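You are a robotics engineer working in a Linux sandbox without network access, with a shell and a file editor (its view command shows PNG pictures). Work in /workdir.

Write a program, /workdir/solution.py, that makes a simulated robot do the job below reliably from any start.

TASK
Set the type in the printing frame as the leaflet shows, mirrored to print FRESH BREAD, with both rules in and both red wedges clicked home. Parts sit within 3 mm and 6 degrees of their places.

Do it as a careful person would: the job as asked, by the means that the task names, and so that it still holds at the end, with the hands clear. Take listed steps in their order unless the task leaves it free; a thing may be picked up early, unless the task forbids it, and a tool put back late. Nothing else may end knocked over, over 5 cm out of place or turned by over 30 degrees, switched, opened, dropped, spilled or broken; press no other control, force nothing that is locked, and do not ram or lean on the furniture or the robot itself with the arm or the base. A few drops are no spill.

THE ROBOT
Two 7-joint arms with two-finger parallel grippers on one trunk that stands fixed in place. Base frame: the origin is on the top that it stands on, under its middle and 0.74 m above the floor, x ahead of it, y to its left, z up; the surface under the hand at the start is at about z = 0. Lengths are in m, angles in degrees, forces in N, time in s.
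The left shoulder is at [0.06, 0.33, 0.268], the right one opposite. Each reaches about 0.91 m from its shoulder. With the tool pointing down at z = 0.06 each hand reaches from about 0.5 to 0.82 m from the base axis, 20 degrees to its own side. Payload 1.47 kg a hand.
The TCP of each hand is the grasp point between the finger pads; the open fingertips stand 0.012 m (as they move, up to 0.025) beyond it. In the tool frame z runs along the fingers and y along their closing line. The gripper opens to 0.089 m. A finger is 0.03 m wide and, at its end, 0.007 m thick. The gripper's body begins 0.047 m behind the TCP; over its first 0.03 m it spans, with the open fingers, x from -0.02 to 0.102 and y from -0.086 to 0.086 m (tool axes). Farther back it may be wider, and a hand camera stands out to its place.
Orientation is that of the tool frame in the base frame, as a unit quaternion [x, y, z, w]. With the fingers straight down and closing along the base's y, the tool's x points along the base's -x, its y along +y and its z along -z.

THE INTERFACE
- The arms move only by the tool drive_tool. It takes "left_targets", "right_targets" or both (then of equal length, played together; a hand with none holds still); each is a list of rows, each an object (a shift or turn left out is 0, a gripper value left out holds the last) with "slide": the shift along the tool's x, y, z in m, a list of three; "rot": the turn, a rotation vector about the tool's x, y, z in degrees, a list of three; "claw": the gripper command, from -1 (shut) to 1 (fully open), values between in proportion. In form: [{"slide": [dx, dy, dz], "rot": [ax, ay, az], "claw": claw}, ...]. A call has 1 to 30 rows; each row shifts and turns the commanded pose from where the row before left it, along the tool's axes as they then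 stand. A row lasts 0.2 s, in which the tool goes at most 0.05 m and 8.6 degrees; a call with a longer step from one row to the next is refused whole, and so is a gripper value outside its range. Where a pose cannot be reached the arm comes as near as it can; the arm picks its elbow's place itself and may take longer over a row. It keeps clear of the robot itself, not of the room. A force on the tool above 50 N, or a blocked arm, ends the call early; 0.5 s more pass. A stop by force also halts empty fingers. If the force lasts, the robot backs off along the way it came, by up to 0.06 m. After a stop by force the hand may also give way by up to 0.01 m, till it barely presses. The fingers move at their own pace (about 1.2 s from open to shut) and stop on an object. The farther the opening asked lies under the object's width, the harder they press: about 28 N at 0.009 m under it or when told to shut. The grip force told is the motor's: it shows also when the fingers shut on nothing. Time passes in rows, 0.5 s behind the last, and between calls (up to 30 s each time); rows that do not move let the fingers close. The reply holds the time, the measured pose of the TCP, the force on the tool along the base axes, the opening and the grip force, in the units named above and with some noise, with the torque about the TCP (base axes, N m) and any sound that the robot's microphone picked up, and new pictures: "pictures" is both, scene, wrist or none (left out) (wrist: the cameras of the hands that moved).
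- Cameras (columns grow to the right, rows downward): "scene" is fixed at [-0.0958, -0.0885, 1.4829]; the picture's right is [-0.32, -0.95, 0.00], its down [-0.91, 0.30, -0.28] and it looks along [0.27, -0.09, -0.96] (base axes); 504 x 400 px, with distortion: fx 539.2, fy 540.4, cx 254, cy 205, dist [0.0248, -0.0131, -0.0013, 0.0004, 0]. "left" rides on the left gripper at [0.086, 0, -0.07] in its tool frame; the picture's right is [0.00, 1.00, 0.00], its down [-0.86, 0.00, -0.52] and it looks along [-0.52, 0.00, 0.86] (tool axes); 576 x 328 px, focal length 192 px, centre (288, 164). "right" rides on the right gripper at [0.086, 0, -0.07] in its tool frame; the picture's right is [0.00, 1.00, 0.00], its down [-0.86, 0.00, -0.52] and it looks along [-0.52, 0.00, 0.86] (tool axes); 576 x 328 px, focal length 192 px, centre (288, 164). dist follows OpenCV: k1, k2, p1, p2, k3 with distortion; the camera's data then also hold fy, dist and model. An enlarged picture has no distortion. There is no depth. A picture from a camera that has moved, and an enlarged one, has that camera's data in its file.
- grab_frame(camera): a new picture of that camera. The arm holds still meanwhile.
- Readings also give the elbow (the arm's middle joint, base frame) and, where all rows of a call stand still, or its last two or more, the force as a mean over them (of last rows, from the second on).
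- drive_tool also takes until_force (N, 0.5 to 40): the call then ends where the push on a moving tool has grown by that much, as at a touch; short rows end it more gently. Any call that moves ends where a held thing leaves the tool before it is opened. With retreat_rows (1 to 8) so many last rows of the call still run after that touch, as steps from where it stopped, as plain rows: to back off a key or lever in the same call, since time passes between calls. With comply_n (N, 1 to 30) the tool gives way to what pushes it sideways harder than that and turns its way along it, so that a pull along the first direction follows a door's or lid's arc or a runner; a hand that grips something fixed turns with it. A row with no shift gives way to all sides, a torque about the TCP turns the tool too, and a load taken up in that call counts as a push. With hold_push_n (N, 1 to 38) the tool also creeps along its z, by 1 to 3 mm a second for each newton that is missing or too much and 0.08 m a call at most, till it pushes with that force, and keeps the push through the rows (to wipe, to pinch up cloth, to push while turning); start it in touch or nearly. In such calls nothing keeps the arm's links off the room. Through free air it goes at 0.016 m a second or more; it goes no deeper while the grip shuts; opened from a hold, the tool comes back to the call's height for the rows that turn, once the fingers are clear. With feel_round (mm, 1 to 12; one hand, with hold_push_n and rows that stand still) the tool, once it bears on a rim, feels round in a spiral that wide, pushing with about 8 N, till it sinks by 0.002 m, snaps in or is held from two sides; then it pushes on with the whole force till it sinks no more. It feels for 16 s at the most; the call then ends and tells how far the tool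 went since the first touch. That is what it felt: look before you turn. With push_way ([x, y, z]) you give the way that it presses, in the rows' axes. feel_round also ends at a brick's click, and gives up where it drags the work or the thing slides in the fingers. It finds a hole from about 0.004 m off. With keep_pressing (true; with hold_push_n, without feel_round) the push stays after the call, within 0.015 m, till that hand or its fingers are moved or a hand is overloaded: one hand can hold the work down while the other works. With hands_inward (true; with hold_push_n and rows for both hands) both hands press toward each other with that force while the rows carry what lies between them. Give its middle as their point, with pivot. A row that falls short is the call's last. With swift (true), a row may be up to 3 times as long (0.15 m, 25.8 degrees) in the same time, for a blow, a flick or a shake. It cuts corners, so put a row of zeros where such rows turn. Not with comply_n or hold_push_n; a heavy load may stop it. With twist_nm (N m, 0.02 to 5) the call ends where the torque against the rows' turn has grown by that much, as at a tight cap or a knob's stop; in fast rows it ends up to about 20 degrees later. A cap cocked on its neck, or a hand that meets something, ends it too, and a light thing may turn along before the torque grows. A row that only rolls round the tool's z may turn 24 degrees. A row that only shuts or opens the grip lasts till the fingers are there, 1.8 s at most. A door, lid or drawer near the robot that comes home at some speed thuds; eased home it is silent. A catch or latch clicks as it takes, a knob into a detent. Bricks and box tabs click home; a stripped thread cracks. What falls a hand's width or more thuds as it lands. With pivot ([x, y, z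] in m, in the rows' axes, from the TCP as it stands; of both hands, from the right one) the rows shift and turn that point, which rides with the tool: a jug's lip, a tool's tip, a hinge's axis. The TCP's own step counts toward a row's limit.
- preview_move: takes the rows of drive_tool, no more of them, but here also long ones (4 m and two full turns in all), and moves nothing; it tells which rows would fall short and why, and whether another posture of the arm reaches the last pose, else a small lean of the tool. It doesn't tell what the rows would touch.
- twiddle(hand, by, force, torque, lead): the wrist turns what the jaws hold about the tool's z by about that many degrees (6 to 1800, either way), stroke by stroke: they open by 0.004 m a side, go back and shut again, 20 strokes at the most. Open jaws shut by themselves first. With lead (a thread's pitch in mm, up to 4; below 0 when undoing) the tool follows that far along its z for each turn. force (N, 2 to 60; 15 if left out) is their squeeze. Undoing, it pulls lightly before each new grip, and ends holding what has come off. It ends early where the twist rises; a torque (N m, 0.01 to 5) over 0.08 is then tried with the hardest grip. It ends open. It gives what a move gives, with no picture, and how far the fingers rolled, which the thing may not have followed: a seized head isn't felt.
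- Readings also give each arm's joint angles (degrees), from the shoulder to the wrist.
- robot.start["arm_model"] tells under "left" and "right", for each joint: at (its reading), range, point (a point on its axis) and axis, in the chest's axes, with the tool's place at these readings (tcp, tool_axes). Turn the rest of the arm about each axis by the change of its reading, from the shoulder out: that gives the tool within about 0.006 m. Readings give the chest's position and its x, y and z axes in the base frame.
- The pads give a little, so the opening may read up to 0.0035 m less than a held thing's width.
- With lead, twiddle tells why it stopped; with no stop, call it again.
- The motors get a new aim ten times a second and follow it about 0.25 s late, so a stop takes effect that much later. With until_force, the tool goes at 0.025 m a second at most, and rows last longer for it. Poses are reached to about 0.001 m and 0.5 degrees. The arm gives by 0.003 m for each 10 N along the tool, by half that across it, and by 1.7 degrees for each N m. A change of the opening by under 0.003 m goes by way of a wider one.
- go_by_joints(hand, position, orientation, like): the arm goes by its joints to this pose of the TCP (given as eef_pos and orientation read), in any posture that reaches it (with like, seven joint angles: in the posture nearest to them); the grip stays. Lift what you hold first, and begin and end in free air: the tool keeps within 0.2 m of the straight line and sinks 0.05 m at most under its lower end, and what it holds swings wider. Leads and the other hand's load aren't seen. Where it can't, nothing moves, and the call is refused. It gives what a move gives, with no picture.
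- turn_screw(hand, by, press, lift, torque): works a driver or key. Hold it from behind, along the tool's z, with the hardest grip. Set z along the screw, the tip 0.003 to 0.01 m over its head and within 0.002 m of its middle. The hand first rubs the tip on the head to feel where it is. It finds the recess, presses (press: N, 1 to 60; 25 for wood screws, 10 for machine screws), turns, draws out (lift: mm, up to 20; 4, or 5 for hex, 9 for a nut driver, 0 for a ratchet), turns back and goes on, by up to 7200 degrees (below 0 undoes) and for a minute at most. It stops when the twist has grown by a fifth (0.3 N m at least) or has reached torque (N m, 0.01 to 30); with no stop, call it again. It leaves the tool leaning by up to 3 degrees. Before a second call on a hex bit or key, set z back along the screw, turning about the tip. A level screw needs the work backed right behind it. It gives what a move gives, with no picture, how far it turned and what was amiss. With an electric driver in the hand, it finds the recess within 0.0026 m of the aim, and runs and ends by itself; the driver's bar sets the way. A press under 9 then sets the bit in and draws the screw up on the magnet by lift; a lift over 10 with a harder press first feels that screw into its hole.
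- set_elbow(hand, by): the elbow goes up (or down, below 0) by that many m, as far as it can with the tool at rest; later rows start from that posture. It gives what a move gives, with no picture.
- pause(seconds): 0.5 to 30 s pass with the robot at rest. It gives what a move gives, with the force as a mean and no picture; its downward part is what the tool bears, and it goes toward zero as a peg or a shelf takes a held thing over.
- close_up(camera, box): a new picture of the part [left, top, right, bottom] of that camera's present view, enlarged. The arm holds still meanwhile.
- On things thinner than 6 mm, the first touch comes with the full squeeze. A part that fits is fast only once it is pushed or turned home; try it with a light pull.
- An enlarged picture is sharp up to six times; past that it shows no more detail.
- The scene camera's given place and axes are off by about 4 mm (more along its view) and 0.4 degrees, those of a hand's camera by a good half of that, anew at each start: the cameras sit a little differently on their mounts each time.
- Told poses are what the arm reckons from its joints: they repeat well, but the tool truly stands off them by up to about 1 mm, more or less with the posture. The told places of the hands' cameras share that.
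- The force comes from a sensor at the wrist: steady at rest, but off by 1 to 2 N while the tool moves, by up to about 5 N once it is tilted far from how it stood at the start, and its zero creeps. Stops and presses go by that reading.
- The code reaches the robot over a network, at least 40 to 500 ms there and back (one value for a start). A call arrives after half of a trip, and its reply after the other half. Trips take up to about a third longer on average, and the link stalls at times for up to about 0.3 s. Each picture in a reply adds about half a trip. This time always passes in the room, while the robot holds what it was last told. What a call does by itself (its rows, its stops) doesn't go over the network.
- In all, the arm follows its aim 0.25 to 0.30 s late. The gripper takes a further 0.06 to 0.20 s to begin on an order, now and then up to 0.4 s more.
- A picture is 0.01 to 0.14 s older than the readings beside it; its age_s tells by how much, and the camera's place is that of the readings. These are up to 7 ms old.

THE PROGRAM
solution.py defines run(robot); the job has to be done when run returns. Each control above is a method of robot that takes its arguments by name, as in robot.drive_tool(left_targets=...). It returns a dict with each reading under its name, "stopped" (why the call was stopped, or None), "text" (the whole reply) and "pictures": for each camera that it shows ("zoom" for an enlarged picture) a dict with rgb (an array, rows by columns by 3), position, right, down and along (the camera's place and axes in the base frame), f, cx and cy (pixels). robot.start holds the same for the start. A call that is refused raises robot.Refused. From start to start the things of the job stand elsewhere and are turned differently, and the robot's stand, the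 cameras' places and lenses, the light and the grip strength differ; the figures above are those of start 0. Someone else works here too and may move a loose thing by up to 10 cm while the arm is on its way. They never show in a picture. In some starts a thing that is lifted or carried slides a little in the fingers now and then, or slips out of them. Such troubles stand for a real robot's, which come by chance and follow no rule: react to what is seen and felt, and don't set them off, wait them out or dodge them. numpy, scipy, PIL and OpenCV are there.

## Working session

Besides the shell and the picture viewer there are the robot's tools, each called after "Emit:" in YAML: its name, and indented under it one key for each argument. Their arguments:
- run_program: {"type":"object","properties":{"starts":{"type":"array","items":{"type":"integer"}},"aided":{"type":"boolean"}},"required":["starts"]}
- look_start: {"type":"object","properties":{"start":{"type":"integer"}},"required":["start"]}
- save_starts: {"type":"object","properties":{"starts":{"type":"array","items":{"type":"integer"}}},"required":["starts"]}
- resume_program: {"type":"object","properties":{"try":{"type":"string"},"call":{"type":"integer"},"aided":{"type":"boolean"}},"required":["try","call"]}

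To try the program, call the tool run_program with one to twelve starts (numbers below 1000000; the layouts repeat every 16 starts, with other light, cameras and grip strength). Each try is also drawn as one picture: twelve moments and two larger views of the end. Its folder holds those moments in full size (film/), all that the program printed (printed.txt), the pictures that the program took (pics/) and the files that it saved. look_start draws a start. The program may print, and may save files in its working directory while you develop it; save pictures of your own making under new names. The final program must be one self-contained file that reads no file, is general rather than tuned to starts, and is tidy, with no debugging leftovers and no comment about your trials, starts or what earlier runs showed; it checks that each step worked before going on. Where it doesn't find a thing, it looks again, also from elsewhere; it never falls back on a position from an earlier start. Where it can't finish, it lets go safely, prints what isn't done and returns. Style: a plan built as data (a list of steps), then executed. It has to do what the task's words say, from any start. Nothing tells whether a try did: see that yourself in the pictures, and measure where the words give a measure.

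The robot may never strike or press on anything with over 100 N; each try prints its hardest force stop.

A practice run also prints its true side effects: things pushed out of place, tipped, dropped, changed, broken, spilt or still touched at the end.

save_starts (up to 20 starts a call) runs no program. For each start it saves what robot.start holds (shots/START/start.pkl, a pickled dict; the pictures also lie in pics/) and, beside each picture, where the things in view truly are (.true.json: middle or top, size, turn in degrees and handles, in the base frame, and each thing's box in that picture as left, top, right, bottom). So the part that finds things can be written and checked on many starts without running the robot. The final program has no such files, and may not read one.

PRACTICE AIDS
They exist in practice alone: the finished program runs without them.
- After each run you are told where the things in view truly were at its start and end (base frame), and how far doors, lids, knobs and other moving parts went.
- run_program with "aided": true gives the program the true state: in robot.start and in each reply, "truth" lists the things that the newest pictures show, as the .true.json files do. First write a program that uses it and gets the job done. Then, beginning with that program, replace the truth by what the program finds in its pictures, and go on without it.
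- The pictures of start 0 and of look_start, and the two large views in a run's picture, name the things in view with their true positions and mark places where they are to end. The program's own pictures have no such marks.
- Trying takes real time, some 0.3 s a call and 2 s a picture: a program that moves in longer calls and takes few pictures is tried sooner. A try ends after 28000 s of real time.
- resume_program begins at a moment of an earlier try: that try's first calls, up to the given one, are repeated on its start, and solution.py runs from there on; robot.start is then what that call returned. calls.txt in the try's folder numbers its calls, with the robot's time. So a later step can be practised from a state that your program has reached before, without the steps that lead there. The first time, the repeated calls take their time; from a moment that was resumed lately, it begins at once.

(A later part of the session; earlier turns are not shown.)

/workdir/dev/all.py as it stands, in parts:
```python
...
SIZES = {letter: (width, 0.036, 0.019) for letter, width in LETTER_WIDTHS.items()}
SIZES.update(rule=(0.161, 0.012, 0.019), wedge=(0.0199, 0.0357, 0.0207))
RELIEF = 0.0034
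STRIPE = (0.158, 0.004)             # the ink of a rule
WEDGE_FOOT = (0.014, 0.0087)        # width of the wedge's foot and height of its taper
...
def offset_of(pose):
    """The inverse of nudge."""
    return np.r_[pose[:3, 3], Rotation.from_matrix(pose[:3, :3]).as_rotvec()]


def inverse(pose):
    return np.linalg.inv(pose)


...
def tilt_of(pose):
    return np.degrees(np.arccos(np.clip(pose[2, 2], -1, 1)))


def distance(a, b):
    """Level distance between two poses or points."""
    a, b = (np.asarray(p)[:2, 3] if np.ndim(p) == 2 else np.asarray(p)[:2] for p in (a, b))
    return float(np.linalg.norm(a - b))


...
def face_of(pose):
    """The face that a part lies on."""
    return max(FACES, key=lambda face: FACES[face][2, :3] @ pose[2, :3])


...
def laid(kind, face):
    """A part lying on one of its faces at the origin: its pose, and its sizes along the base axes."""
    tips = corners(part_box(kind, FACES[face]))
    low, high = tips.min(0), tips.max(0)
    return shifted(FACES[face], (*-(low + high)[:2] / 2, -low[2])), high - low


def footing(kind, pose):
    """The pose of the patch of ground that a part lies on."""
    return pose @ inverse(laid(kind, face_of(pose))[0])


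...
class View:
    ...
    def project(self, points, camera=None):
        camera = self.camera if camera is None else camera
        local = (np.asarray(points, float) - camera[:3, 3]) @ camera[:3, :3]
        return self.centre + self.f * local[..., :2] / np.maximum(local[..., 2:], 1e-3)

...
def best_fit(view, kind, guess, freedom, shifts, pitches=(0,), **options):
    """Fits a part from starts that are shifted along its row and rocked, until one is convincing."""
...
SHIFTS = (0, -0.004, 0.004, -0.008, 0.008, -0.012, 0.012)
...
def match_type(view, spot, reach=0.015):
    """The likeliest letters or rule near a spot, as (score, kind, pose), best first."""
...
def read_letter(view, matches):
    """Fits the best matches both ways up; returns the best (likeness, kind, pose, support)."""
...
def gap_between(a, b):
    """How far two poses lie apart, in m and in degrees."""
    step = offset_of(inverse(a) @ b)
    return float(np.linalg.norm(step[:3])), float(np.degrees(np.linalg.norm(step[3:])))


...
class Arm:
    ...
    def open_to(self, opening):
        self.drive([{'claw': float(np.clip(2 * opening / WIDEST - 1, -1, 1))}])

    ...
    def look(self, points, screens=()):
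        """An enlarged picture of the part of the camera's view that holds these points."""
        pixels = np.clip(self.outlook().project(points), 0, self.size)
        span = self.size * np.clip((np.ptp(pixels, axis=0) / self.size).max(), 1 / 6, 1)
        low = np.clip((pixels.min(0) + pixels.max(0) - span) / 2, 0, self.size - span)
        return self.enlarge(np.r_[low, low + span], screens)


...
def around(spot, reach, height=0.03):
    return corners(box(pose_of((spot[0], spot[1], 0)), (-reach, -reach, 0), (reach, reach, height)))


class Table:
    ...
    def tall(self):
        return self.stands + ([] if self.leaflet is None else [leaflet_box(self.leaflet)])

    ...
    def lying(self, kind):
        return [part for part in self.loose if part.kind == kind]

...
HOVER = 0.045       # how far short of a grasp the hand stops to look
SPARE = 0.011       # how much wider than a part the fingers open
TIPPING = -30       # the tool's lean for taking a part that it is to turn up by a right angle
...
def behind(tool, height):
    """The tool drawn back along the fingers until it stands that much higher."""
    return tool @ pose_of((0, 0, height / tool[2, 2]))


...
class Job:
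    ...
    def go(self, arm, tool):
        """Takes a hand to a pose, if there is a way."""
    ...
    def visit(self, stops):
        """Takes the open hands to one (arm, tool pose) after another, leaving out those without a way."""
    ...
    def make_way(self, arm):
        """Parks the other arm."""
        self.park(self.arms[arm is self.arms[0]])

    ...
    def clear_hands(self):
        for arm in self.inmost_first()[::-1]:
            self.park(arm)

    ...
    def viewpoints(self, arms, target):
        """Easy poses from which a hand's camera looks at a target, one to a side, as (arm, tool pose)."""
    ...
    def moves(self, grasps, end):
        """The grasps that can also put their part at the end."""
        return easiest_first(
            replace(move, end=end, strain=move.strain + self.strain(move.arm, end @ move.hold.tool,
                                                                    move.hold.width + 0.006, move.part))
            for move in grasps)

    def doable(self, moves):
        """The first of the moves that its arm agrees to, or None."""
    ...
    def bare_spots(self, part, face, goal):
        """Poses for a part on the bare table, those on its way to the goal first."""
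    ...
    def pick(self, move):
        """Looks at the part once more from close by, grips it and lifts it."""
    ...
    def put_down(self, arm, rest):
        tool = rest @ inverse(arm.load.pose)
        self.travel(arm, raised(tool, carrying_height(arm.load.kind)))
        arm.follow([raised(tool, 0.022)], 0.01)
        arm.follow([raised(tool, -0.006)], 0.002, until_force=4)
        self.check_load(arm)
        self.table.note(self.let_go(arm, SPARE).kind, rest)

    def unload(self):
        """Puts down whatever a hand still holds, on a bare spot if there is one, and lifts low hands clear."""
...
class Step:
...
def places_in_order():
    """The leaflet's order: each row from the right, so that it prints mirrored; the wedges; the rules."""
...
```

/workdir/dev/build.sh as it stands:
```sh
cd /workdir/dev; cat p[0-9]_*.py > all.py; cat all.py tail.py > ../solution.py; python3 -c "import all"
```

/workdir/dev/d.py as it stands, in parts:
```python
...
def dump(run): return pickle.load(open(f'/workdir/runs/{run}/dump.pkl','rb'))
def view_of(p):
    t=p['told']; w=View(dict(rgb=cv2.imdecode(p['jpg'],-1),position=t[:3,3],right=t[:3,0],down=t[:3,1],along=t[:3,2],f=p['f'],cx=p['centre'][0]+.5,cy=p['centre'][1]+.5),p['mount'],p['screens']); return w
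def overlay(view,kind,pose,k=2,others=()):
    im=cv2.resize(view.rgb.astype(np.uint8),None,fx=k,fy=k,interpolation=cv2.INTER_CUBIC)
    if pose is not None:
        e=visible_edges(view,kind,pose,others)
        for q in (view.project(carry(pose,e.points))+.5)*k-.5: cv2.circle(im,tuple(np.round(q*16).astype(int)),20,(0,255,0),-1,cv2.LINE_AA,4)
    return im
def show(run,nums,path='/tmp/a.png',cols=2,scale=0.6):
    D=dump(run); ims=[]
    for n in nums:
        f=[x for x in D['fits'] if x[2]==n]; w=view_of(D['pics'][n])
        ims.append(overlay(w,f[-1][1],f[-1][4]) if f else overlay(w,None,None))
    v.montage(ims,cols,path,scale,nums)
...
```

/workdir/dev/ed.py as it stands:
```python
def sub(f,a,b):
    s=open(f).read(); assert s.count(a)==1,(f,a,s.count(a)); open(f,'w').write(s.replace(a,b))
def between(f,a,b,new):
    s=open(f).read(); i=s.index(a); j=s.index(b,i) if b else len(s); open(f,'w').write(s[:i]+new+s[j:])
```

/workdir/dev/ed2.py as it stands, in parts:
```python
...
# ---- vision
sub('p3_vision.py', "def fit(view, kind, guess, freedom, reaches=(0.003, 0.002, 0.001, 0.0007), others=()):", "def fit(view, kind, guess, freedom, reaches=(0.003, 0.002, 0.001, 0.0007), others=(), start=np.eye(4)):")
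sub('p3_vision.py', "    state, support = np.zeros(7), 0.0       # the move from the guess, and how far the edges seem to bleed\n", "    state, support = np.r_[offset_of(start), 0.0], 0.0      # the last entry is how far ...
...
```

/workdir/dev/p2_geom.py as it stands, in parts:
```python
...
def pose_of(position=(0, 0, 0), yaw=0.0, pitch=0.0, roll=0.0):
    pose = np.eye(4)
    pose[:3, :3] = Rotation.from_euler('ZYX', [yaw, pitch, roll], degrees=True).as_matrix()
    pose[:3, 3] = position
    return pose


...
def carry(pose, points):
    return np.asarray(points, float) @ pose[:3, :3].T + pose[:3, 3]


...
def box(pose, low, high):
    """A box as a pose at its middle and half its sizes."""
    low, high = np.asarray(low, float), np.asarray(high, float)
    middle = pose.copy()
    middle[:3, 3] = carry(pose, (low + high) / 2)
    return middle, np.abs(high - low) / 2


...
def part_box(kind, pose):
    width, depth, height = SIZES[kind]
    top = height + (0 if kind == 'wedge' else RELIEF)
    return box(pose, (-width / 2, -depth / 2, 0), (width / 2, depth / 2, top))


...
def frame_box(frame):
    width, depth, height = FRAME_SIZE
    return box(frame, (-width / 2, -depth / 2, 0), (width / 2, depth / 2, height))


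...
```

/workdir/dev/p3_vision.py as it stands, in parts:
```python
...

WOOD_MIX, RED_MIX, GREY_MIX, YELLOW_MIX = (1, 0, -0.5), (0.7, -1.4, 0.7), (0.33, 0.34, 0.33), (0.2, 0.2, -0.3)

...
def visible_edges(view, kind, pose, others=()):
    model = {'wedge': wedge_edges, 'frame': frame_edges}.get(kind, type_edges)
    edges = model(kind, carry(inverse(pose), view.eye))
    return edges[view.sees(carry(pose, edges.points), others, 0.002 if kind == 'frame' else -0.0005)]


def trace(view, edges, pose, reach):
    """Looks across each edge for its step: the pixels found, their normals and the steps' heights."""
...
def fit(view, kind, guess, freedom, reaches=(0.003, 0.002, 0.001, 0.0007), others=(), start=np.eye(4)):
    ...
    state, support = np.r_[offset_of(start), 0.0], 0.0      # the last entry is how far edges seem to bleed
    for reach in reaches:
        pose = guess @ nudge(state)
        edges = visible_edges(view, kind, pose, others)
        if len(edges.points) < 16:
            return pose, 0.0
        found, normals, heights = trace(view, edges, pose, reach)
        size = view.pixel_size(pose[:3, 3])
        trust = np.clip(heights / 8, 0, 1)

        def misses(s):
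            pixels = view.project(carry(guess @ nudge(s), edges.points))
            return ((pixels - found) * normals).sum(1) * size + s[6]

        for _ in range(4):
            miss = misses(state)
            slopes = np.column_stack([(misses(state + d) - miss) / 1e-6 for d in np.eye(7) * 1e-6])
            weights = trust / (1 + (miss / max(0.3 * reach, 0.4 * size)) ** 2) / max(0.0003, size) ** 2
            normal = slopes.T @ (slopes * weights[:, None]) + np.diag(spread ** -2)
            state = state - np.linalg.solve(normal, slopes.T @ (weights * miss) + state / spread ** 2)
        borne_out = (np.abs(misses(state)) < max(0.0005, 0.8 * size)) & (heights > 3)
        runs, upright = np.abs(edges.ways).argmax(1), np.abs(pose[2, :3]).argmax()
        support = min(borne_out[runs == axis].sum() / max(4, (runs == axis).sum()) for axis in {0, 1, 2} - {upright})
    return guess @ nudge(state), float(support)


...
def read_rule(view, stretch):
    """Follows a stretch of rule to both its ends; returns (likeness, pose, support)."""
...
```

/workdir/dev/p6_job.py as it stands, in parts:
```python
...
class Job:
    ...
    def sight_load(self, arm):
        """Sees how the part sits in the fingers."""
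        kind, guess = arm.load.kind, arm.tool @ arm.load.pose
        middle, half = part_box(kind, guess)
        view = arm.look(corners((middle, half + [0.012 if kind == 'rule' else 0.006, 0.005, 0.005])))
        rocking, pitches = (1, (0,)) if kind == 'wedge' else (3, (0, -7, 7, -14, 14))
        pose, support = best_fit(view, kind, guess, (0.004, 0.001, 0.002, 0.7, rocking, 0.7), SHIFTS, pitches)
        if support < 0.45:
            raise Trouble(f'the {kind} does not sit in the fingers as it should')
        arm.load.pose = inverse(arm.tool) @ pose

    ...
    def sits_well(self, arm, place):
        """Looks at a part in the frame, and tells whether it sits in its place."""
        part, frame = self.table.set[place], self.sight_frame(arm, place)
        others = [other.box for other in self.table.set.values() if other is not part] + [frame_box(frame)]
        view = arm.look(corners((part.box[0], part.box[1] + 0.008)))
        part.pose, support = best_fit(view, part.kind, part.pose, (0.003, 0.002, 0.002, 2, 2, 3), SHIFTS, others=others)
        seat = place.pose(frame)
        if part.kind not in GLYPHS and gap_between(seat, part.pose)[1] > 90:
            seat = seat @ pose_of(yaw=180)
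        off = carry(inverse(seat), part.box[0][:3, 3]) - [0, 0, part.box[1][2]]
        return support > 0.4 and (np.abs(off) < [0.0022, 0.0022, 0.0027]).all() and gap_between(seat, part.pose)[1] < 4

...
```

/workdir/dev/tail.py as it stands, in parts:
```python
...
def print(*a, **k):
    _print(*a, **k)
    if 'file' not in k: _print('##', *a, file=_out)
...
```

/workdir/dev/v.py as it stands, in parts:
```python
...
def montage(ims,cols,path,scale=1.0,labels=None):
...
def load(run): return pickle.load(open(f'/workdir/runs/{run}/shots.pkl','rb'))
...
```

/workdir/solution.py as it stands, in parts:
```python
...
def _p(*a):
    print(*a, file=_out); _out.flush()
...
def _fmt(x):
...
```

```bash
cd /workdir/dev && python3 - <<'EOF'
from ed import *
sub('p0_head.py','rule=(0.161, 0.012, 0.019)','rule=(0.1602, 0.012, 0.019)')
sub('p0_head.py','STRIPE = (0.158, 0.004) ','STRIPE = (0.1557, 0.004)')
EOF
sh build.sh; cat > t23.py <<'EOF'
import sys
import all as A
A.WOOD_MIX=(1,0,-float(sys.argv[1]))
from d import *
import json
S=[];E=[]
for run in ['012_start7']+[f'013_start{i}' for i in (0,2,3,4,6,8)]:
    D=dump(run); seen=set()
    for who,kind,n,guess,pose,sup in D['fits']:
        if who!='sight_load' or n in seen or kind=='wedge': continue
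        seen.add(n); w=view_of(D['pics'][n])
        p,s=best_fit(w,kind,guess,(0.004,0.001,0.002,0.7,3,0.7),SHIFTS,(0,-7,7,-14,14))
        d=offset_of(inverse(guess)@p)
        if kind=='rule' or abs(d[4])>0.04: print(run,n,kind,'old %.2f'%sup,'new %.2f'%s,d[:3]*1000,np.degrees(d[3:]))
        else: S.append(s)
print('letters in hand',np.percentile(S,[0,10,50,90]))
R=[]
for s in (0,1,2,3,4,5,6,8):
    D=dump(f'013_start{s}')
    T=[t for t in json.load(open(glob.glob(f'/workdir/shots/{s}/pics/*scene*.true.json')[0]))['things'] if 'letter' in t['name']]
    for n,p in enumerate(D['pics'][:60]):
        if p['who'][1]!='identify' or p['f']<700: continue
        w=view_of(p)
        for t in T:
            c=np.array(t['centre']); 
            if np.abs(w.project(c)-[288,164]).max()>40: continue
            like,kind,pose,sup=read_letter(w,match_type(w,np.r_[c[:2]+0.003,0.002]))
            if kind is None or kind.lower()!=t['name'].split()[1]: print('WRONG',s,n,t['name'],kind,like); continue
            R.append((like,sup,distance(pose,c)*1000,abs(pose[2,3]-t['foot_top_z'][0])*1000,tilt_of(pose)))
print(len(R)); print(np.percentile(R,[0,5,50,95,100],axis=0))
EOF
python3 t23.py 0.5 > /tmp/m5.txt & python3 t23.py 0.9 > /tmp/m9.txt; wait; cat /tmp/m5.txt; cat /tmp/m9.txt
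```

```text
012_start7 150 rule old 0.61 new 0.91 [-5.23 -0.94  1.71] [ 0.03 -1.   -0.03]
012_start7 155 rule old 0.68 new 0.94 [ 1.9  -0.9   1.62] [-0.01  0.69  0.01]
013_start0 127 rule old 0.93 new 0.88 [-1.49 -0.47  0.71] [-0.07 -0.1  -0.07]
013_start0 132 rule old 0.93 new 0.65 [-0.69 -0.15  0.13] [ 0.08 -0.05 -0.17]
013_start2 128 rule old 0.93 new 0.93 [ 0.02  0.13 -1.08] [-0.12  0.44 -0.  ]
013_start2 133 rule old 0.86 new 0.88 [-0.43  0.16  0.93] [-0.09 -0.18 -0.07]
013_start3 164 rule old 0.95 new 0.95 [-0.14  0.99 -0.35] [-0.34 -0.18  0.13]
013_start3 169 rule old 0.96 new 0.96 [1.53 0.83 1.65] [-0.23  0.14  0.1 ]
013_start4 171 rule old 0.14 new 0.95 [-9.35  0.54 -0.99] [-0.36  0.14  0.02]
013_start4 174 rule old 0.96 new 0.97 [-0.08  0.3   0.61] [-0.18 -0.04 -0.22]
013_start4 246 rule old 0.82 new 0.97 [-0.15  0.85 -4.11] [-0.24 -0.32  0.08]
013_start4 251 rule old 0.07 new 0.78 [-3.04  0.52 -1.81] [-0.88 -0.   -0.04]
013_start4 253 rule old 0.95 new 0.97 [-1.84  0.53 -1.34] [-0.3  -0.03  0.03]
013_start6 143 rule old 0.62 new 0.96 [-5.56  0.06 -1.77] [-0.63  0.07 -0.11]
013_start6 149 rule old 0.81 new 0.89 [-10.06  -0.14   1.66] [ 0.03 -1.39 -0.15]
013_start6 151 rule old 0.86 new 0.91 [ 0.79  0.2  14.04] [-0.29  3.92  0.13]
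013_start6 153 rule old 0.27 new 0.92 [ 0.73  0.3  13.15] [-0.1   3.45 -0.15]
013_start6 155 rule old 0.93 new 0.96 [-0.55  0.11 -0.16] [-0.06  0.67 -0.17]
013_start6 185 rule old 0.93 new 0.76 [ 1.26  0.85 -1.99] [-0.1   0.04 -0.16]
013_start8 108 R old 0.78 new 0.78 [-2.88 -0.    1.13] [ 0.24  6.48 -0.17]
013_start8 165 rule old 0.50 new 0.65 [ 2.38 -0.82  0.44] [-0.06 -0.5  -0.39]
013_start8 176 rule old 0.71 new 0.95 [ 0.02 -0.8   0.08] [-0.1  -0.28 -0.16]
letters in hand [0.59 0.73 0.83 0.98]
64
[[ 0.95  0.61  0.39  0.05  0.02]
 [ 0.96  0.76  0.6   0.16  0.1 ]
 [ 0.98  0.96  2.4   1.91  1.07]
 [ 0.99  1.    5.91  5.34  7.59]
 [ 0.99  1.    6.97 10.53 10.77]]
012_start7 150 rule old 0.61 new 0.95 [-5.28 -0.97  1.75] [-0.03 -0.93 -0.04]
012_start7 155 rule old 0.68 new 1.00 [ 1.88 -0.93  0.98] [-0.04  0.4   0.01]
013_start0 127 rule old 0.93 new 0.65 [ 0.14 -0.41  0.06] [ 0.08  0.04 -0.06]
013_start0 132 rule old 0.93 new 0.97 [-0.71 -0.15 -0.21] [ 0.1  -0.26 -0.17]
013_start2 128 rule old 0.93 new 0.96 [ 0.06  0.13 -1.17] [-0.11  0.48 -0.  ]
013_start2 133 rule old 0.86 new 0.98 [-0.36  0.2   0.46] [ 0.02 -0.5  -0.07]
013_start3 164 rule old 0.95 new 0.97 [-0.13  1.01 -0.4 ] [-0.26 -0.23  0.13]
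013_start3 169 rule old 0.96 new 0.96 [1.48 0.84 1.57] [-0.19  0.14  0.11]
013_start4 171 rule old 0.14 new 0.98 [-9.33  0.56 -0.92] [-0.25  0.01  0.03]
013_start4 174 rule old 0.96 new 0.98 [-0.03  0.32  0.54] [-0.11 -0.03 -0.21]
013_start4 246 rule old 0.82 new 0.95 [-0.15  0.87 -4.11] [-0.16 -0.4   0.09]
013_start4 251 rule old 0.07 new 0.79 [-3.04  0.44 -1.77] [-1.05 -0.05 -0.02]
013_start4 253 rule old 0.95 new 0.95 [-1.82  0.53 -1.32] [-0.24 -0.13  0.03]
013_start6 143 rule old 0.62 new 0.95 [-5.57  0.06 -1.77] [-0.62 -0.01 -0.12]
013_start6 149 rule old 0.81 new 0.65 [-1.68 -0.04  0.39] [ 0.26 -0.12 -0.11]
013_start6 151 rule old 0.86 new 0.89 [ 0.86  0.21 14.08] [-0.23  3.85  0.13]
013_start6 153 rule old 0.27 new 0.89 [ 0.67  0.3  12.95] [-0.1   3.62 -0.15]
013_start6 155 rule old 0.93 new 0.98 [-0.6   0.12 -0.21] [-0.    0.64 -0.18]
013_start6 185 rule old 0.93 new 0.96 [ 1.3   0.88 -2.13] [-0.02 -0.07 -0.17]
013_start8 108 R old 0.78 new 0.81 [-2.9   0.03  1.14] [ 0.31  6.53 -0.1 ]
013_start8 165 rule old 0.50 new 0.76 [ 3.17 -0.84  0.58] [-0.08 -0.42 -0.39]
013_start8 176 rule old 0.71 new 0.95 [ 0.08 -0.82 -0.02] [-0.12 -0.26 -0.17]
letters in hand [0.62 0.78 0.87 1.  ]
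64
[[ 0.95  0.72  0.31  0.02  0.08]
 [ 0.96  0.82  0.55  0.24  0.12]
 [ 0.97  0.99  2.1   1.67  0.54]
 [ 0.99  1.    4.44  4.64  7.24]
 [ 0.99  1.    7.11  7.   13.03]]
```

```bash
cd /workdir/dev && python3 - <<'EOF'
from ed import *
sub('p3_vision.py','(1, 0, -0.5), (0.7','(1, 0, -0.9), (0.7')
sub('p3_vision.py','        trust = np.clip(heights / 8, 0, 1)\n','        trust = np.clip(heights / max(8, 0.4 * np.median(heights)), 0, 1)\n')
sub('p3_vision.py','& (heights > 3)','& (trust > 0.375)')
EOF
sh build.sh; python3 t23.py 0.9; cat > t24.py <<'EOF'
from d import *
for run in ['012_start7']+[f'013_start{i}' for i in (0,2,3,4,6,8)]:
    D=dump(run); seen=set(); F=[]
    for who,kind,n,guess,pose,sup in D['fits']:
        if n in seen: continue
        seen.add(n); w=view_of(D['pics'][n])
        if who=='sight_frame': frame=pose
        if who=='misfit':
            others=[frame_box(frame)]+[part_box(k,p) for k,_,_,p in D['set'] if distance(p,guess)>0.012 and k not in('rule',) ][:0]
            p,s=best_fit(w,kind,guess,(0.003,0.002,0.002,2,2,3),SHIFTS,others=others)
            pl=min([q for q in places_in_order() if q.kind==kind],key=lambda q:distance(q.pose(frame),p))
            seat=pl.pose(frame)
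            if gap_between(seat,p)[1]>90: seat=seat@pose_of(yaw=180)
            b=part_box(kind,p); off=carry(inverse(seat),b[0][:3,3])-[0,0,b[1][2]]
            if kind in('rule','wedge') or s<0.6 or np.abs(off).max()>0.0012: print(run,n,kind,'%.2f %.2f'%(sup,s),off*1000,'%.1f'%gap_between(seat,p)[1])
EOF
python3 t24.py
```

```text
012_start7 150 rule old 0.61 new 0.94 [-5.29 -0.97  1.76] [-0.02 -0.92 -0.04]
012_start7 155 rule old 0.68 new 1.00 [ 1.88 -0.92  0.98] [-0.03  0.4   0.01]
013_start0 127 rule old 0.93 new 0.65 [ 0.14 -0.41  0.06] [ 0.09  0.04 -0.06]
013_start0 132 rule old 0.93 new 0.97 [-0.71 -0.15 -0.19] [ 0.1  -0.25 -0.17]
013_start2 128 rule old 0.93 new 0.94 [ 0.06  0.13 -1.15] [-0.12  0.5   0.  ]
013_start2 133 rule old 0.86 new 0.97 [-0.37  0.2   0.46] [ 0.01 -0.5  -0.07]
013_start3 164 rule old 0.95 new 0.97 [-0.13  1.01 -0.39] [-0.27 -0.24  0.13]
013_start3 169 rule old 0.96 new 0.95 [1.48 0.83 1.62] [-0.21  0.1   0.11]
013_start4 171 rule old 0.14 new 0.97 [-9.34  0.56 -0.92] [-0.25  0.01  0.03]
013_start4 174 rule old 0.96 new 0.97 [-0.02  0.32  0.54] [-0.11 -0.02 -0.21]
013_start4 246 rule old 0.82 new 0.95 [-0.15  0.87 -4.11] [-0.18 -0.41  0.09]
013_start4 251 rule old 0.07 new 0.79 [-3.03  0.43 -1.77] [-1.06 -0.05 -0.03]
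013_start4 253 rule old 0.95 new 0.94 [-1.82  0.53 -1.32] [-0.25 -0.12  0.03]
013_start6 143 rule old 0.62 new 0.93 [-5.57  0.06 -1.75] [-0.62 -0.01 -0.12]
013_start6 149 rule old 0.81 new 0.65 [-1.68 -0.04  0.38] [ 0.26 -0.12 -0.11]
013_start6 151 rule old 0.86 new 0.88 [ 0.8   0.22 13.87] [-0.22  4.    0.13]
013_start6 153 rule old 0.27 new 0.89 [ 0.67  0.3  12.94] [-0.1   3.63 -0.14]
013_start6 155 rule old 0.93 new 0.95 [-0.6   0.12 -0.2 ] [-0.01  0.63 -0.18]
013_start6 185 rule old 0.93 new 0.65 [ 1.21  0.86 -1.76] [-0.1  -0.48 -0.18]
013_start8 108 R old 0.78 new 0.81 [-2.9   0.03  1.14] [ 0.31  6.53 -0.11]
013_start8 165 rule old 0.50 new 0.76 [ 3.3  -0.86  0.56] [-0.12 -0.34 -0.4 ]
013_start8 176 rule old 0.71 new 0.94 [ 0.08 -0.82 -0.02] [-0.13 -0.26 -0.17]
letters in hand [0.59 0.74 0.84 0.99]
64
[[ 0.95  0.67  0.05  0.02  0.08]
 [ 0.96  0.79  0.54  0.21  0.12]
 [ 0.97  0.98  2.1   1.68  0.54]
 [ 0.99  1.    4.4   4.77  7.24]
 [ 0.99  1.    7.11  7.   13.03]]
012_start7 115 R 1.00 1.00 [-3.13  0.53  0.64] 0.6
012_start7 143 wedge 0.94 1.00 [ 0.18 -0.28  0.2 ] 0.5
012_start7 148 wedge 0.94 1.00 [0.03 0.18 0.12] 0.2
012_start7 153 rule 1.00 1.00 [-0.36  0.03  1.27] 0.6
012_start7 158 rule 1.00 1.00 [ 0.44 -0.15  2.19] 0.3
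013_start0 120 wedge 0.94 1.00 [ 0.18 -0.24  0.22] 0.5
013_start0 125 wedge 0.94 1.00 [0.31 0.21 0.2 ] 0.3
013_start0 130 rule 1.00 1.00 [-0.22  0.24  1.46] 1.2
013_start0 135 rule 1.00 1.00 [-0.76  0.18  1.61] 0.9
013_start2 121 wedge 0.90 1.00 [ 0.18 -0.37  0.18] 0.4
013_start2 126 wedge 1.00 1.00 [0.24 0.21 0.31] 0.4
013_start2 131 rule 0.92 1.00 [-1.16  0.04  1.92] 1.1
013_start2 136 rule 1.00 1.00 [-1.38  0.02  1.99] 1.1
013_start3 140 E 0.98 1.00 [-1.4  -0.27  0.36] 0.6
013_start3 156 wedge 1.00 1.00 [ 0.24 -0.31  0.17] 0.1
013_start3 162 wedge 1.00 1.00 [0.19 0.2  0.17] 0.6
013_start3 167 rule 1.00 1.00 [1.57 0.23 1.7 ] 0.7
013_start3 172 rule 1.00 1.00 [0.91 0.28 1.82] 0.6
013_start4 162 wedge 1.00 1.00 [ 0.24 -0.32  0.19] 0.2
013_start4 169 wedge 1.00 1.00 [0.22 0.35 0.29] 1.4
013_start4 177 rule 1.00 1.00 [-0.84 -0.01  1.88] 1.1
013_start4 249 rule 1.00 1.00 [2.18 0.22 2.12] 1.1
013_start4 256 rule 1.00 1.00 [1.69 0.27 1.67] 1.1
013_start6 136 wedge 0.94 1.00 [ 0.3  -0.36  0.09] 0.3
013_start6 141 wedge 1.00 1.00 [0.2  0.18 0.26] 0.2
013_start6 146 rule 0.58 1.00 [-6.   -0.31  8.03] 2.7
013_start6 158 rule 1.00 1.00 [ 0.87 -0.13  1.26] 0.5
013_start6 188 rule 1.00 1.00 [-0.59 -0.19  1.51] 0.6
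013_start8 111 R 1.00 1.00 [-1.5   0.01  0.82] 0.6
013_start8 156 wedge 0.90 1.00 [ 0.09 -0.24  0.21] 0.1
013_start8 161 wedge 1.00 1.00 [0.07 0.34 0.39] 0.2
013_start8 168 rule 1.00 1.00 [1.62 0.58 1.58] 0.8
013_start8 179 rule 1.00 1.00 [-0.19  0.2   1.56] 0.6
```

```bash
cd /workdir/dev && python3 - <<'EOF'
from ed import *
sub('p3_vision.py','/ max(4, (runs == axis).sum())','/ max(8, (runs == axis).sum())')
sub('p6_job.py',"[0.012 if kind == 'rule' else 0.006, 0.005, 0.005]","[0.02 if kind == 'rule' else 0.007, 0.005, 0.005]")
sub('p6_job.py',"- [0, 0, part.box[1][2]]\n        return support > 0.4 and (np.abs(off) < [0.0022, 0.0022, 0.0027]).all()","- [0, 0, part.box[1][2] + 0.0008]\n        return support > 0.4 and (np.abs(off) < [0.0024, 0.0022, 0.0024]).all()")
EOF
sh build.sh; python3 t23.py 0.9 | head -3; python3 t24.py | awk '$5<0.95' ; cat > t25.py <<'EOF'
# hover pictures of rules: new reading against the next in-hand correction
from d import *
import json
for s in (0,2,3,4,6,8):
    D=dump(f'013_start{s}')
    T=[t for t in json.load(open(glob.glob(f'/workdir/shots/{s}/pics/*scene*.true.json')[0]))['things'] if t['name']=='line rule']
    for n,p in enumerate(D['pics']):
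        if p['who'][1]!='pick': continue
        w=view_of(p); t=min(T,key=lambda t:distance(t['centre'],p['tool']))
        g=pose_of((*t['centre'][:2],t['foot_top_z'][0]),t['yaw'])
        if distance(g,p['tool'])>0.04: continue
        like,pose,sup=read_rule(w,g); d=offset_of(inverse(g)@pose); print(s,n,'%.2f %.2f'%(like,sup),d[:3]*1000,np.degrees(d[3:]))
EOF
python3 t25.py
```

```text
012_start7 150 rule old 0.61 new 0.94 [-5.29 -0.97  1.76] [-0.02 -0.92 -0.04]
012_start7 155 rule old 0.68 new 1.00 [ 1.88 -0.92  0.98] [-0.03  0.4   0.01]
013_start0 127 rule old 0.93 new 0.65 [ 0.14 -0.41  0.06] [ 0.09  0.04 -0.06]
0 126 0.94 0.65 [-0.26 -0.6   0.63] [-0.13 -0.15 -0.29]
0 131 0.93 1.00 [-0.54  0.02  1.19] [ 0.37 -0.28 -0.37]
2 127 0.96 0.75 [-1.86 -0.08  2.2 ] [-0.23  0.48 -0.08]
2 132 0.84 1.00 [-0.31  0.42 -0.52] [-0.56  2.06 -0.17]
3 163 0.97 1.00 [-1.39 -0.1   1.51] [ 0.11 -0.79 -0.32]
3 168 0.98 1.00 [-0.01  0.12 -0.35] [ 1.23 -0.82 -0.22]
4 170 0.98 1.00 [0.63 0.61 1.16] [-0.31  0.39  0.4 ]
4 173 0.95 1.00 [0.26 0.69 1.54] [ 0.02  1.3  -0.09]
6 142 0.76 1.00 [ 0.06 -0.93  1.44] [-0.51 -0.4   0.03]
6 148 0.88 0.75 [ 0.29 -0.47 -0.09] [ 0.02 -0.19  0.07]
8 162 0.88 1.00 [ 0.45 -0.19  1.24] [ 0.2  -0.28 -0.13]
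8 163 0.27 0.00 [-4.68 -5.85  1.36] [-0.79  1.48 -0.23]
8 164 0.88 0.00 [-1.99 -0.3   0.73] [-0.11  0.11 -0.22]
```

```bash
cd /workdir/dev && cat > t21.py <<'EOF'
from d import *
import json
ims=[];names=[]
fr=(0.004,0.001,0.002,0.7,3,0.7)
for run,n in [('012_start7',150)]:
    D=dump(run); who,kind,_,guess,pose,sup=[f for f in D['fits'] if f[2]==n][0]
    w=view_of(D['pics'][n])
    p,s=best_fit(w,kind,guess,fr,SHIFTS)
    e=visible_edges(w,kind,p); f,nn,h=trace(w,e,p,0.0007); m=np.abs(e.ways).argmax(1)==1
    print(np.c_[e.points[m]*1000,h[m]], np.median(h))
    ims.append(overlay(w,kind,p,2)); names.append(f'{run} {n} {s:.2f}')
D=dump('013_start8')
T=[t for t in json.load(open(glob.glob(f'/workdir/shots/8/pics/*scene*.true.json')[0]))['things'] if t['name']=='line rule']
for n in (162,163,164):
    p=D['pics'][n]; w=view_of(p); t=min(T,key=lambda t:distance(t['centre'],p['tool']))
    g=pose_of((*t['centre'][:2],t['foot_top_z'][0]),t['yaw'])
    like,pose,sup=read_rule(w,g); ims.append(overlay(w,'rule',pose,2)); names.append(str(n))
v.montage(ims,2,'/tmp/a.png',0.7,names)
EOF
python3 t21.py
```

```text
[[-77.85   1.43  19.    12.64]
 [-77.85   0.86  19.    12.77]
 [-77.85   0.29  19.    13.31]
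 [-77.85  -0.29  19.    11.89]
 [-77.85  -0.86  19.    12.68]
 [-77.85  -1.43  19.    13.96]
 [ 80.1    4.5   19.    12.27]
 [ 80.1    3.    19.    10.58]
 [ 80.1   -3.    19.    18.16]
 [ 80.1   -4.5   19.    19.53]] 30.995400124137735
```

View /tmp/a.png

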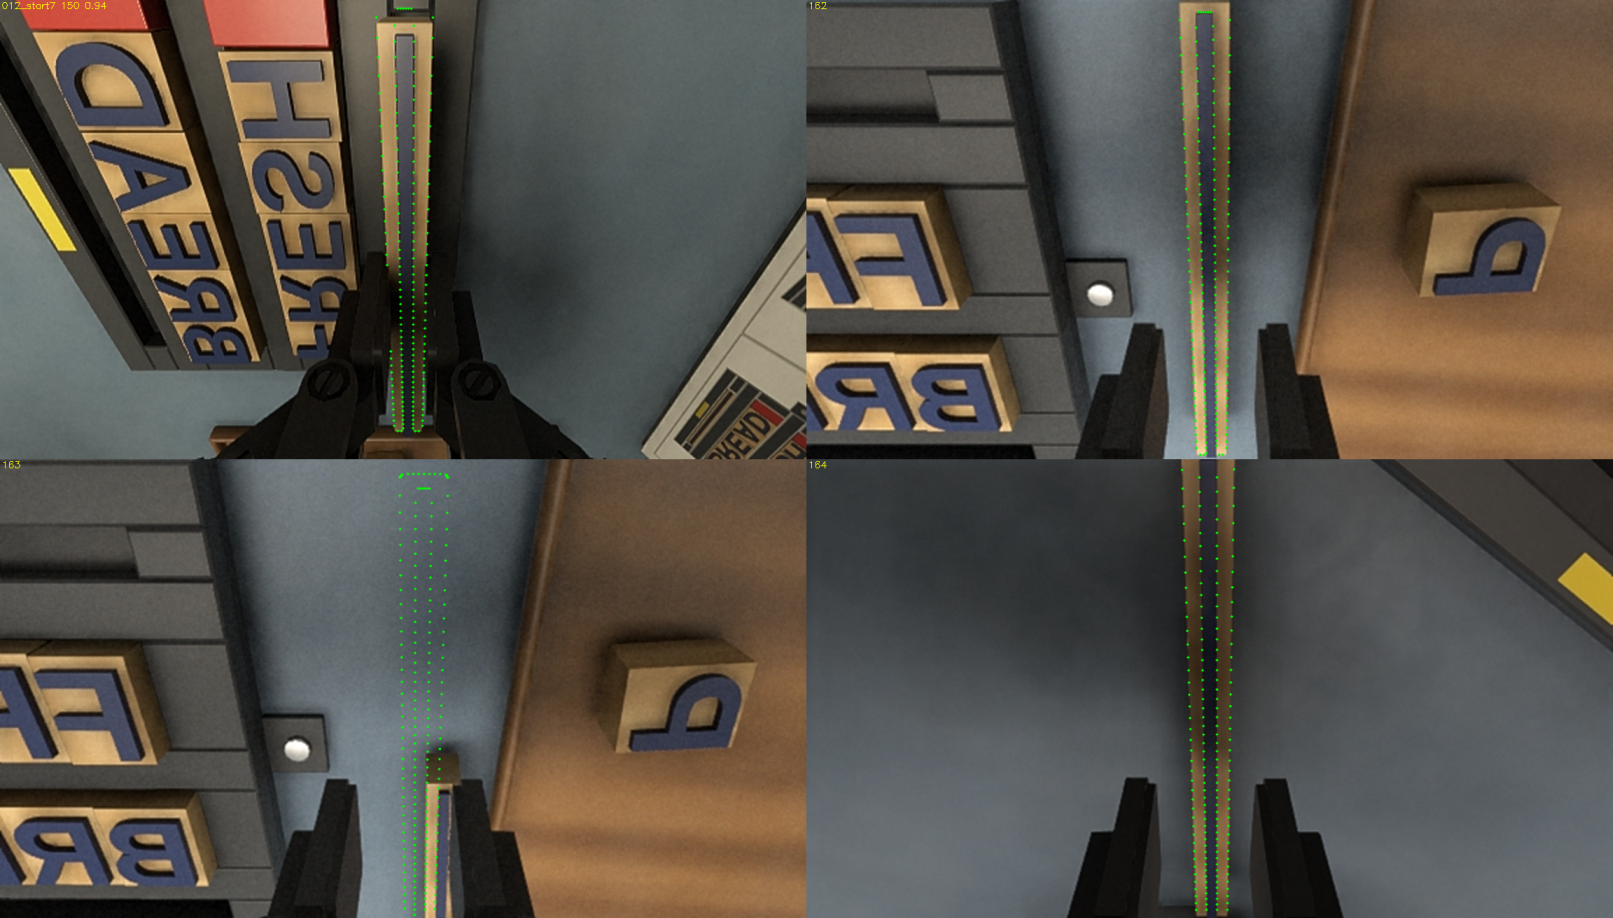

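```bash
cd /workdir/dev && cat > e9.py <<'EOF'

_TRUE = []
def topple(job, part, faces, in_place=False):
    goal = part.pose
    grasps = job.grasps(part, (0, 90, 180, 270), (TIPPING,))
    def rests():
        for face in faces:
            if in_place:
                ground = footing(part.kind, part.pose)[:3, 3]
                for yaw in range(0, 360, 30): yield pose_of((*ground[:2], 0.004), yaw) @ laid(part.kind, face)[0]
            else:
                yield from islice(job.bare_spots(part, face, job.table.frame), 200)
    move = job.doable(m for rest in rests() for m in job.moves(grasps, rest)[:1])
    _p('TOPPLE', part.kind, faces, len(grasps), _fmt(move))
    if move is None: return None
    if face_of(part.pose) != 'foot':
        def blind(arm, p): return p
        job.sight_part = blind
    try:
        job.pick(move)
    finally:
        job.__dict__.pop('sight_part', None)
    job.put_down(move.arm, move.end)
    return job.table.loose[-1]

def portray(job, part):
    spot = footing(part.kind, part.pose)[:3, 3]
    first = len(_PICS)
    for arm in islice(job.visit(job.viewpoints(job.arms, pose_of((*spot[:2], 0)))), 2):
        arm.look(around(spot + [0.03, -0.02, 0], 0.13), job.table.tall())
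        arm.look(around(spot, 0.1 if part.kind == 'rule' else 0.04), job.table.tall())
    for pitches in ((TIPPING,), (0,)):
        for move in job.grasps(part, (0, 90, 180, 270), pitches)[:1]:
            job.make_way(move.arm)
            move.arm.open_to(move.hold.width + SPARE)
            if job.go(move.arm, behind(move.start @ move.hold.tool, HOVER)):
                move.arm.look(around(spot, 0.1 if part.kind == 'rule' else 0.04), job.table.tall())
    _TRUE.append((part.kind, part.pose, first, len(_PICS)))
    pickle.dump(_TRUE, open('true.pkl', 'wb'))

def experiment(job):
    T = job.table
    _p([(p.kind, np.round(p.pose[:3, 3], 3)) for p in T.loose])
    letters = sorted([p for p in T.loose if p.kind in 'FRESHBAD'], key=lambda p: distance(p.pose, T.frame))
    tray = [p for p in letters if p.pose[2, 3] > 0.0025]
    rest = [p for p in letters if p not in tray[:2]]
    w = T.lying('wedge')
    SIDES, ENDS = ['left side', 'right side'], ['near end', 'far end']
    todo = [(rest[0], [SIDES], False), (w[0], [ENDS], False), (w[1], [SIDES, ['top']], False), (rest[1], [ENDS, ['top']], False)]
    todo += [(p, steps, True) for p, steps in zip(tray, ([ENDS], [SIDES, ['top']]))]
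    for part, steps, in_place in todo:
        try:
            for faces in steps:
                part = topple(job, part, faces, in_place)
                if part is None: break
                portray(job, part)
        except Trouble as e:
            _p('TROUBLE', e); job.unload()
    job.clear_hands()

def make_plan(job):
    return [Step('raise the hands', job.clear_hands), Step('find the frame', job.find_frame),
        *(Step(f'calibrate the {arm.side} camera', job.calibrate, (arm,)) for arm in job.arms),
        Step('find the parts', job.find_parts), Step('experiment', experiment, (job,))]
EOF
sh build.sh; cat e9.py >> ../solution.py; python3 -m pyflakes all.py 2>/dev/null
```

```text
(no output)
```

Emit:
run_program:
  starts: [9]

```text
start 9: the program ran to its end; ended at 392 s after 278 calls; force stops 0; side effects: none; picture: runs/016_start9/film.png
truly, at the start (base frame, m): letter f block middle [0.293, -0.389, 0.016], turned -111.0 degrees; letter r block middle [0.474, -0.338, 0.012], turned 100.0 degrees; letter e block middle [0.154, -0.218, 0.012], turned 157.0 degrees; letter s block middle [0.402, 0.303, 0.016], turned -144.0 degrees; letter h block middle [0.375, -0.398, 0.016], turned -115.0 degrees; letter b block middle [0.376, -0.286, 0.016], turned -5.0 degrees; letter r block middle [0.229, -0.387, 0.016], turned -6.0 degrees; letter e block middle [0.329, 0.44, 0.012], turned -180.0 degrees; letter a block middle [0.088, 0.047, 0.012], turned 82.0 degrees; letter d block middle [0.241, 0.465, 0.012], turned -54.0 degrees; line rule middle [0.327, 0.09, 0.012], turned -19.0 degrees; line rule middle [0.431, -0.14, 0.012], turned 71.0 degrees; locking wedge middle [0.331, -0.545, 0.011], turned 175.0 degrees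; locking wedge middle [0.451, -0.006, 0.011], turned 23.0 degrees; leaflet middle [0.589, -0.089, 0.133], turned -90.0 degrees; printed proof pad middle [0.59, -0.47, 0.003], turned -95.0 degrees
truly, at the end (base frame, m): letter f block middle [0.293, -0.389, 0.016], turned -111.0 degrees; letter r block middle [0.474, -0.338, 0.012], turned 100.0 degrees; letter s block middle [0.402, 0.303, 0.016], turned -144.0 degrees; letter h block middle [0.375, -0.398, 0.016], turned -115.0 degrees; letter b block middle [0.376, -0.284, 0.022], turned 0.0 degrees; letter e block middle [0.329, 0.44, 0.012], turned -180.0 degrees; letter a block middle [0.088, 0.047, 0.012], turned 82.0 degrees; letter d block middle [0.241, 0.465, 0.012], turned -54.0 degrees; line rule middle [0.327, 0.09, 0.012], turned -19.0 degrees; line rule middle [0.431, -0.14, 0.012], turned 71.0 degrees; locking wedge middle [0.29, -0.208, 0.01], turned 90.0 degrees; locking wedge middle [0.451, -0.006, 0.011], turned 23.0 degrees; type tray middle [0.305, -0.375, 0.006], turned -90.0 degrees; letter o block middle [0.227, 0.347, 0.016], turned -90.0 degrees; letter p block middle [0.305, -0.303, 0.016], turned -173.0 degrees
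FRESH BREAD is set and locked.
```

```bash
cd /workdir; grep -v -e 'identify' runs/016_start9/log.txt | cut -c1-250
```

```text
> calibrate (left) t=33 cpu=7 sw [10, 7]
   mount 4 [-1.34 -1.57 -1.01] [-0.02  0.1   0.08] frame <0.2600 -0.0488 0.0000 y-90.0 t0.0> res [(0.2, -0.0, -0.0), (-0.2, -0.0, -0.0), (0.2, -0.0, 0.0), (-0.2, 0.1, -0.0)] leaflet <0.4926 -0.0902 0.0000 y-90.1 t0.0>
> calibrate (right) t=62 cpu=7 sw [29, 28]
    straighten left [-8.7, -44.7, -33.2, 136.4, -29.0, 69.9, 25.2] -> [-79.6, -38.0, 18.6, 137.5, 15.4, 64.4, -13.4] 2.2s None
   mount 4 [ 1.39  1.36 -3.16] [-0.21 -0.05 -0.06] frame <0.2596 -0.0502 0.0000 y-90.1 t0.0> res [(-0.4, -0.0, -0.1), (0.2, 0.0, -0.1), (-0.2, 0.1, 0.3), (0.4, -0.2, -0.2)] leaflet <0.4926 -0.0902 0.0000 y-90.1 t0.0>
> find_parts () t=85 cpu=8 sw [19, 1]
[('E', array([ 0.15, -0.22, -0.  ])), ('R', array([ 0.23, -0.39, -0.  ])), ('rule', array([ 0.43, -0.14, -0.  ])), ('K', array([0.3, 0.2, 0. ])), ('rule', array([ 0.33,  0.09, -0.  ])), ('A', array([ 0.09,  0.05, -0.  ])), ('wedge', array([ 0.45, -0.
TOPPLE A ['left side', 'right side'] 2 None
TOPPLE wedge ['near end', 'far end'] 8 Move(12.8 right Hold(kind='wedge', face='foot', turn=270, pitch=-30) <0.4511 -0.0086 -0.0001 y22.0 t4.6> <0.4100 -0.0196 0.0179 y-0.0 t90.0>)
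> pick (Move(12.8 right Hold(kind='wedge', face='foot', turn=270, pitch=-30) <0.4511 -0.0086 -0.0001 y22.0 t4.6> <0.4100 -0.0196 0.0179 y-0.0 t90.0>)) t=152 cpu=31 sw [18, 21]
TROUBLE the wedge is no longer where it was
TOPPLE wedge ['left side', 'right side'] 8 Move(12.0 right Hold(kind='wedge', face='foot', turn=180, pitch=-30) <0.3303 -0.5461 -0.0006 y-6.0 t0.0> <0.2900 -0.2203 0.0100 y-90.0 t90.0>)
> pick (Move(12.0 right Hold(kind='wedge', face='foot', turn=180, pitch=-30) <0.3303 -0.5461 -0.0006 y-6.0 t0.0> <0.2900 -0.2203 0.0100 y-90.0 t90.0>)) t=163 cpu=32 sw [18, 15]
    drive 7 {'until_force': 6} <0.3428 -0.5459 0.0335 y174.6 t149.9> F [0.4, 0.5, -0.1] w 0.0467  
> put_down (right, <0.2900 -0.2203 0.0100 y-90.0 t90.0>) t=179 cpu=32 sw [18, 23]
    drive 14 {'until_force': 4} <0.2896 -0.1858 0.0249 y89.7 t120.1> F [-0.3, 2.3, 0.7] w 0.036 row 12 (right hand): TOUCH 
    straighten right [7.2, -53.4, -41.0, 134.7, -40.1, 78.4, 35.1] -> [-79.5, -37.9, 18.7, 137.3, 15.0, 64.9, -13.3] 2.6s None
TOPPLE wedge ['top'] 12 None
TOPPLE E ['near end', 'far end'] 2 Move(12.0 right Hold(kind='E', face='foot', turn=90, pitch=-30) <0.1513 -0.2201 -0.0029 y156.4 t0.0> <0.2300 -0.2212 0.0180 y-0.0 t90.0>)
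> pick (Move(12.0 right Hold(kind='E', face='foot', turn=90, pitch=-30) <0.1513 -0.2201 -0.0029 y156.4 t0.0> <0.2300 -0.2212 0.0180 y-0.0 t90.0>)) t=274 cpu=54 sw [22, 23]
    drive 8 {'until_force': 6} <0.1595 -0.2067 0.0353 y-113.5 t149.9> F [0.0, 1.0, -0.3] w 0.0396  
> put_down (right, <0.2300 -0.2212 0.0180 y-0.0 t90.0>) t=287 cpu=54 sw [22, 72]
    unreachable right [51.3   0.16  0.07 15.18] -> [  40.01    0.22    0.07 -130.01    0.     60.     -0.  ]
    HIGH CARRY 0.13 [51.3   0.16  0.07 15.18] -> [  40.01    0.22    0.07 -130.01]
    drive 15 {'until_force': 4} <0.2299 -0.1872 0.0314 y90.4 t120.0> F [-0.3, 2.3, 0.7] w 0.0284 row 13 (right hand): TOUCH 
    straighten right [20.0, -62.3, -44.9, 133.2, -49.3, 87.4, 43.0] -> [-79.3, -37.3, 19.0, 137.2, 14.6, 64.5, -12.8] 2.8s None
    unreachable left [54.73  0.36  0.32  0.  ] -> [-72.86   0.58   0.04 -17.14   0.   -30.     0.  ]
TOPPLE E ['top'] 6 None
TOPPLE B ['near end', 'far end'] 4 Move(11.8 right Hold(kind='B', face='foot', turn=270, pitch=-30) <0.3755 -0.2854 0.0037 y-5.4 t0.0> <0.3755 -0.2742 0.0220 y-0.0 t90.0>)
> pick (Move(11.8 right Hold(kind='B', face='foot', turn=270, pitch=-30) <0.3755 -0.2854 0.0037 y-5.4 t0.0> <0.3755 -0.2742 0.0220 y-0.0 t90.0>)) t=332 cpu=65 sw [22, 19]
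    drive 7 {'until_force': 6} <0.3770 -0.2744 0.0382 y-95.2 t149.8> F [-0.3, 0.9, -0.1] w 0.042  
> put_down (right, <0.3755 -0.2742 0.0220 y-0.0 t90.0>) t=356 cpu=65 sw [22, 69]
    drive 14 {'until_force': 4} <0.3759 -0.3077 0.0340 y-89.9 t119.8> F [0.1, -1.2, 1.2] w 0.0308 row 13 (right hand): TOUCH 
## FRESH BREAD is set and locked.
```

```bash
cd /workdir/dev && python3 -c "
from d import *
T=pickle.load(open('../runs/016_start9/true.pkl','rb'))
for k,p,a,b in T: print(k,face_of(p),p[:3,3]*1000,a,b)
D=dump('016_start9'); print(len(D['pics']))
for i in range(T[0][2]-2,len(D['pics'])): print(i,D['pics'][i]['who'],round(D['pics'][i]['f']),D['pics'][i]['told'][:3,3]*1000)
show('016_start9',list(range(T[0][2]-2,len(D['pics']))),cols=4,scale=0.42)
"
```

```text
wedge left side [ 290.   -220.35    9.95] 101 107
E far end [ 230.  -221.2   18. ] 108 114
B near end [ 375.5  -274.17   22.  ] 115 121
121
99 ['look', 'identify'] 757 [392.7 137.4  86.4]
100 ['look', 'identify'] 799 [ 479.4 -560.4   95. ]
101 ['look', 'portray'] 282 [ 288.7 -308.1  218. ]
102 ['look', 'portray'] 860 [ 289.1 -307.4  218. ]
103 ['look', 'portray'] 293 [ 389.4 -209.6  220. ]
104 ['look', 'portray'] 882 [ 389.4 -209.6  220. ]
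105 ['look', 'portray'] 836 [ 437.7 -206.9   94.2]
106 ['look', 'portray'] 641 [ 289.3 -294.1  153.7]
107 ['look', 'identify'] 690 [210.  -85.1  91.5]
108 ['look', 'portray'] 295 [ 329.2 -209.6  219.8]
109 ['look', 'portray'] 872 [ 329.2 -209.6  219.8]
110 ['look', 'portray'] 306 [ 229.4 -111.4  219.6]
111 ['look', 'portray'] 872 [ 229.3 -111.4  219.6]
112 ['look', 'portray'] 836 [ 378.4 -207.5  103.5]
113 ['look', 'portray'] 694 [ 314.8 -209.9  169.1]
114 ['look', 'identify'] 782 [ 390.1 -138.5   98. ]
115 ['look', 'portray'] 294 [ 474.5 -284.   220.2]
116 ['look', 'portray'] 872 [ 474.5 -284.   220.2]
117 ['look', 'portray'] 306 [ 374.3 -187.2  220.2]
118 ['look', 'portray'] 872 [ 374.3 -187.1  220.1]
119 ['look', 'portray'] 816 [ 374.8 -138.4  105.2]
120 ['look', 'portray'] 703 [ 461.  -285.   172.9]
```

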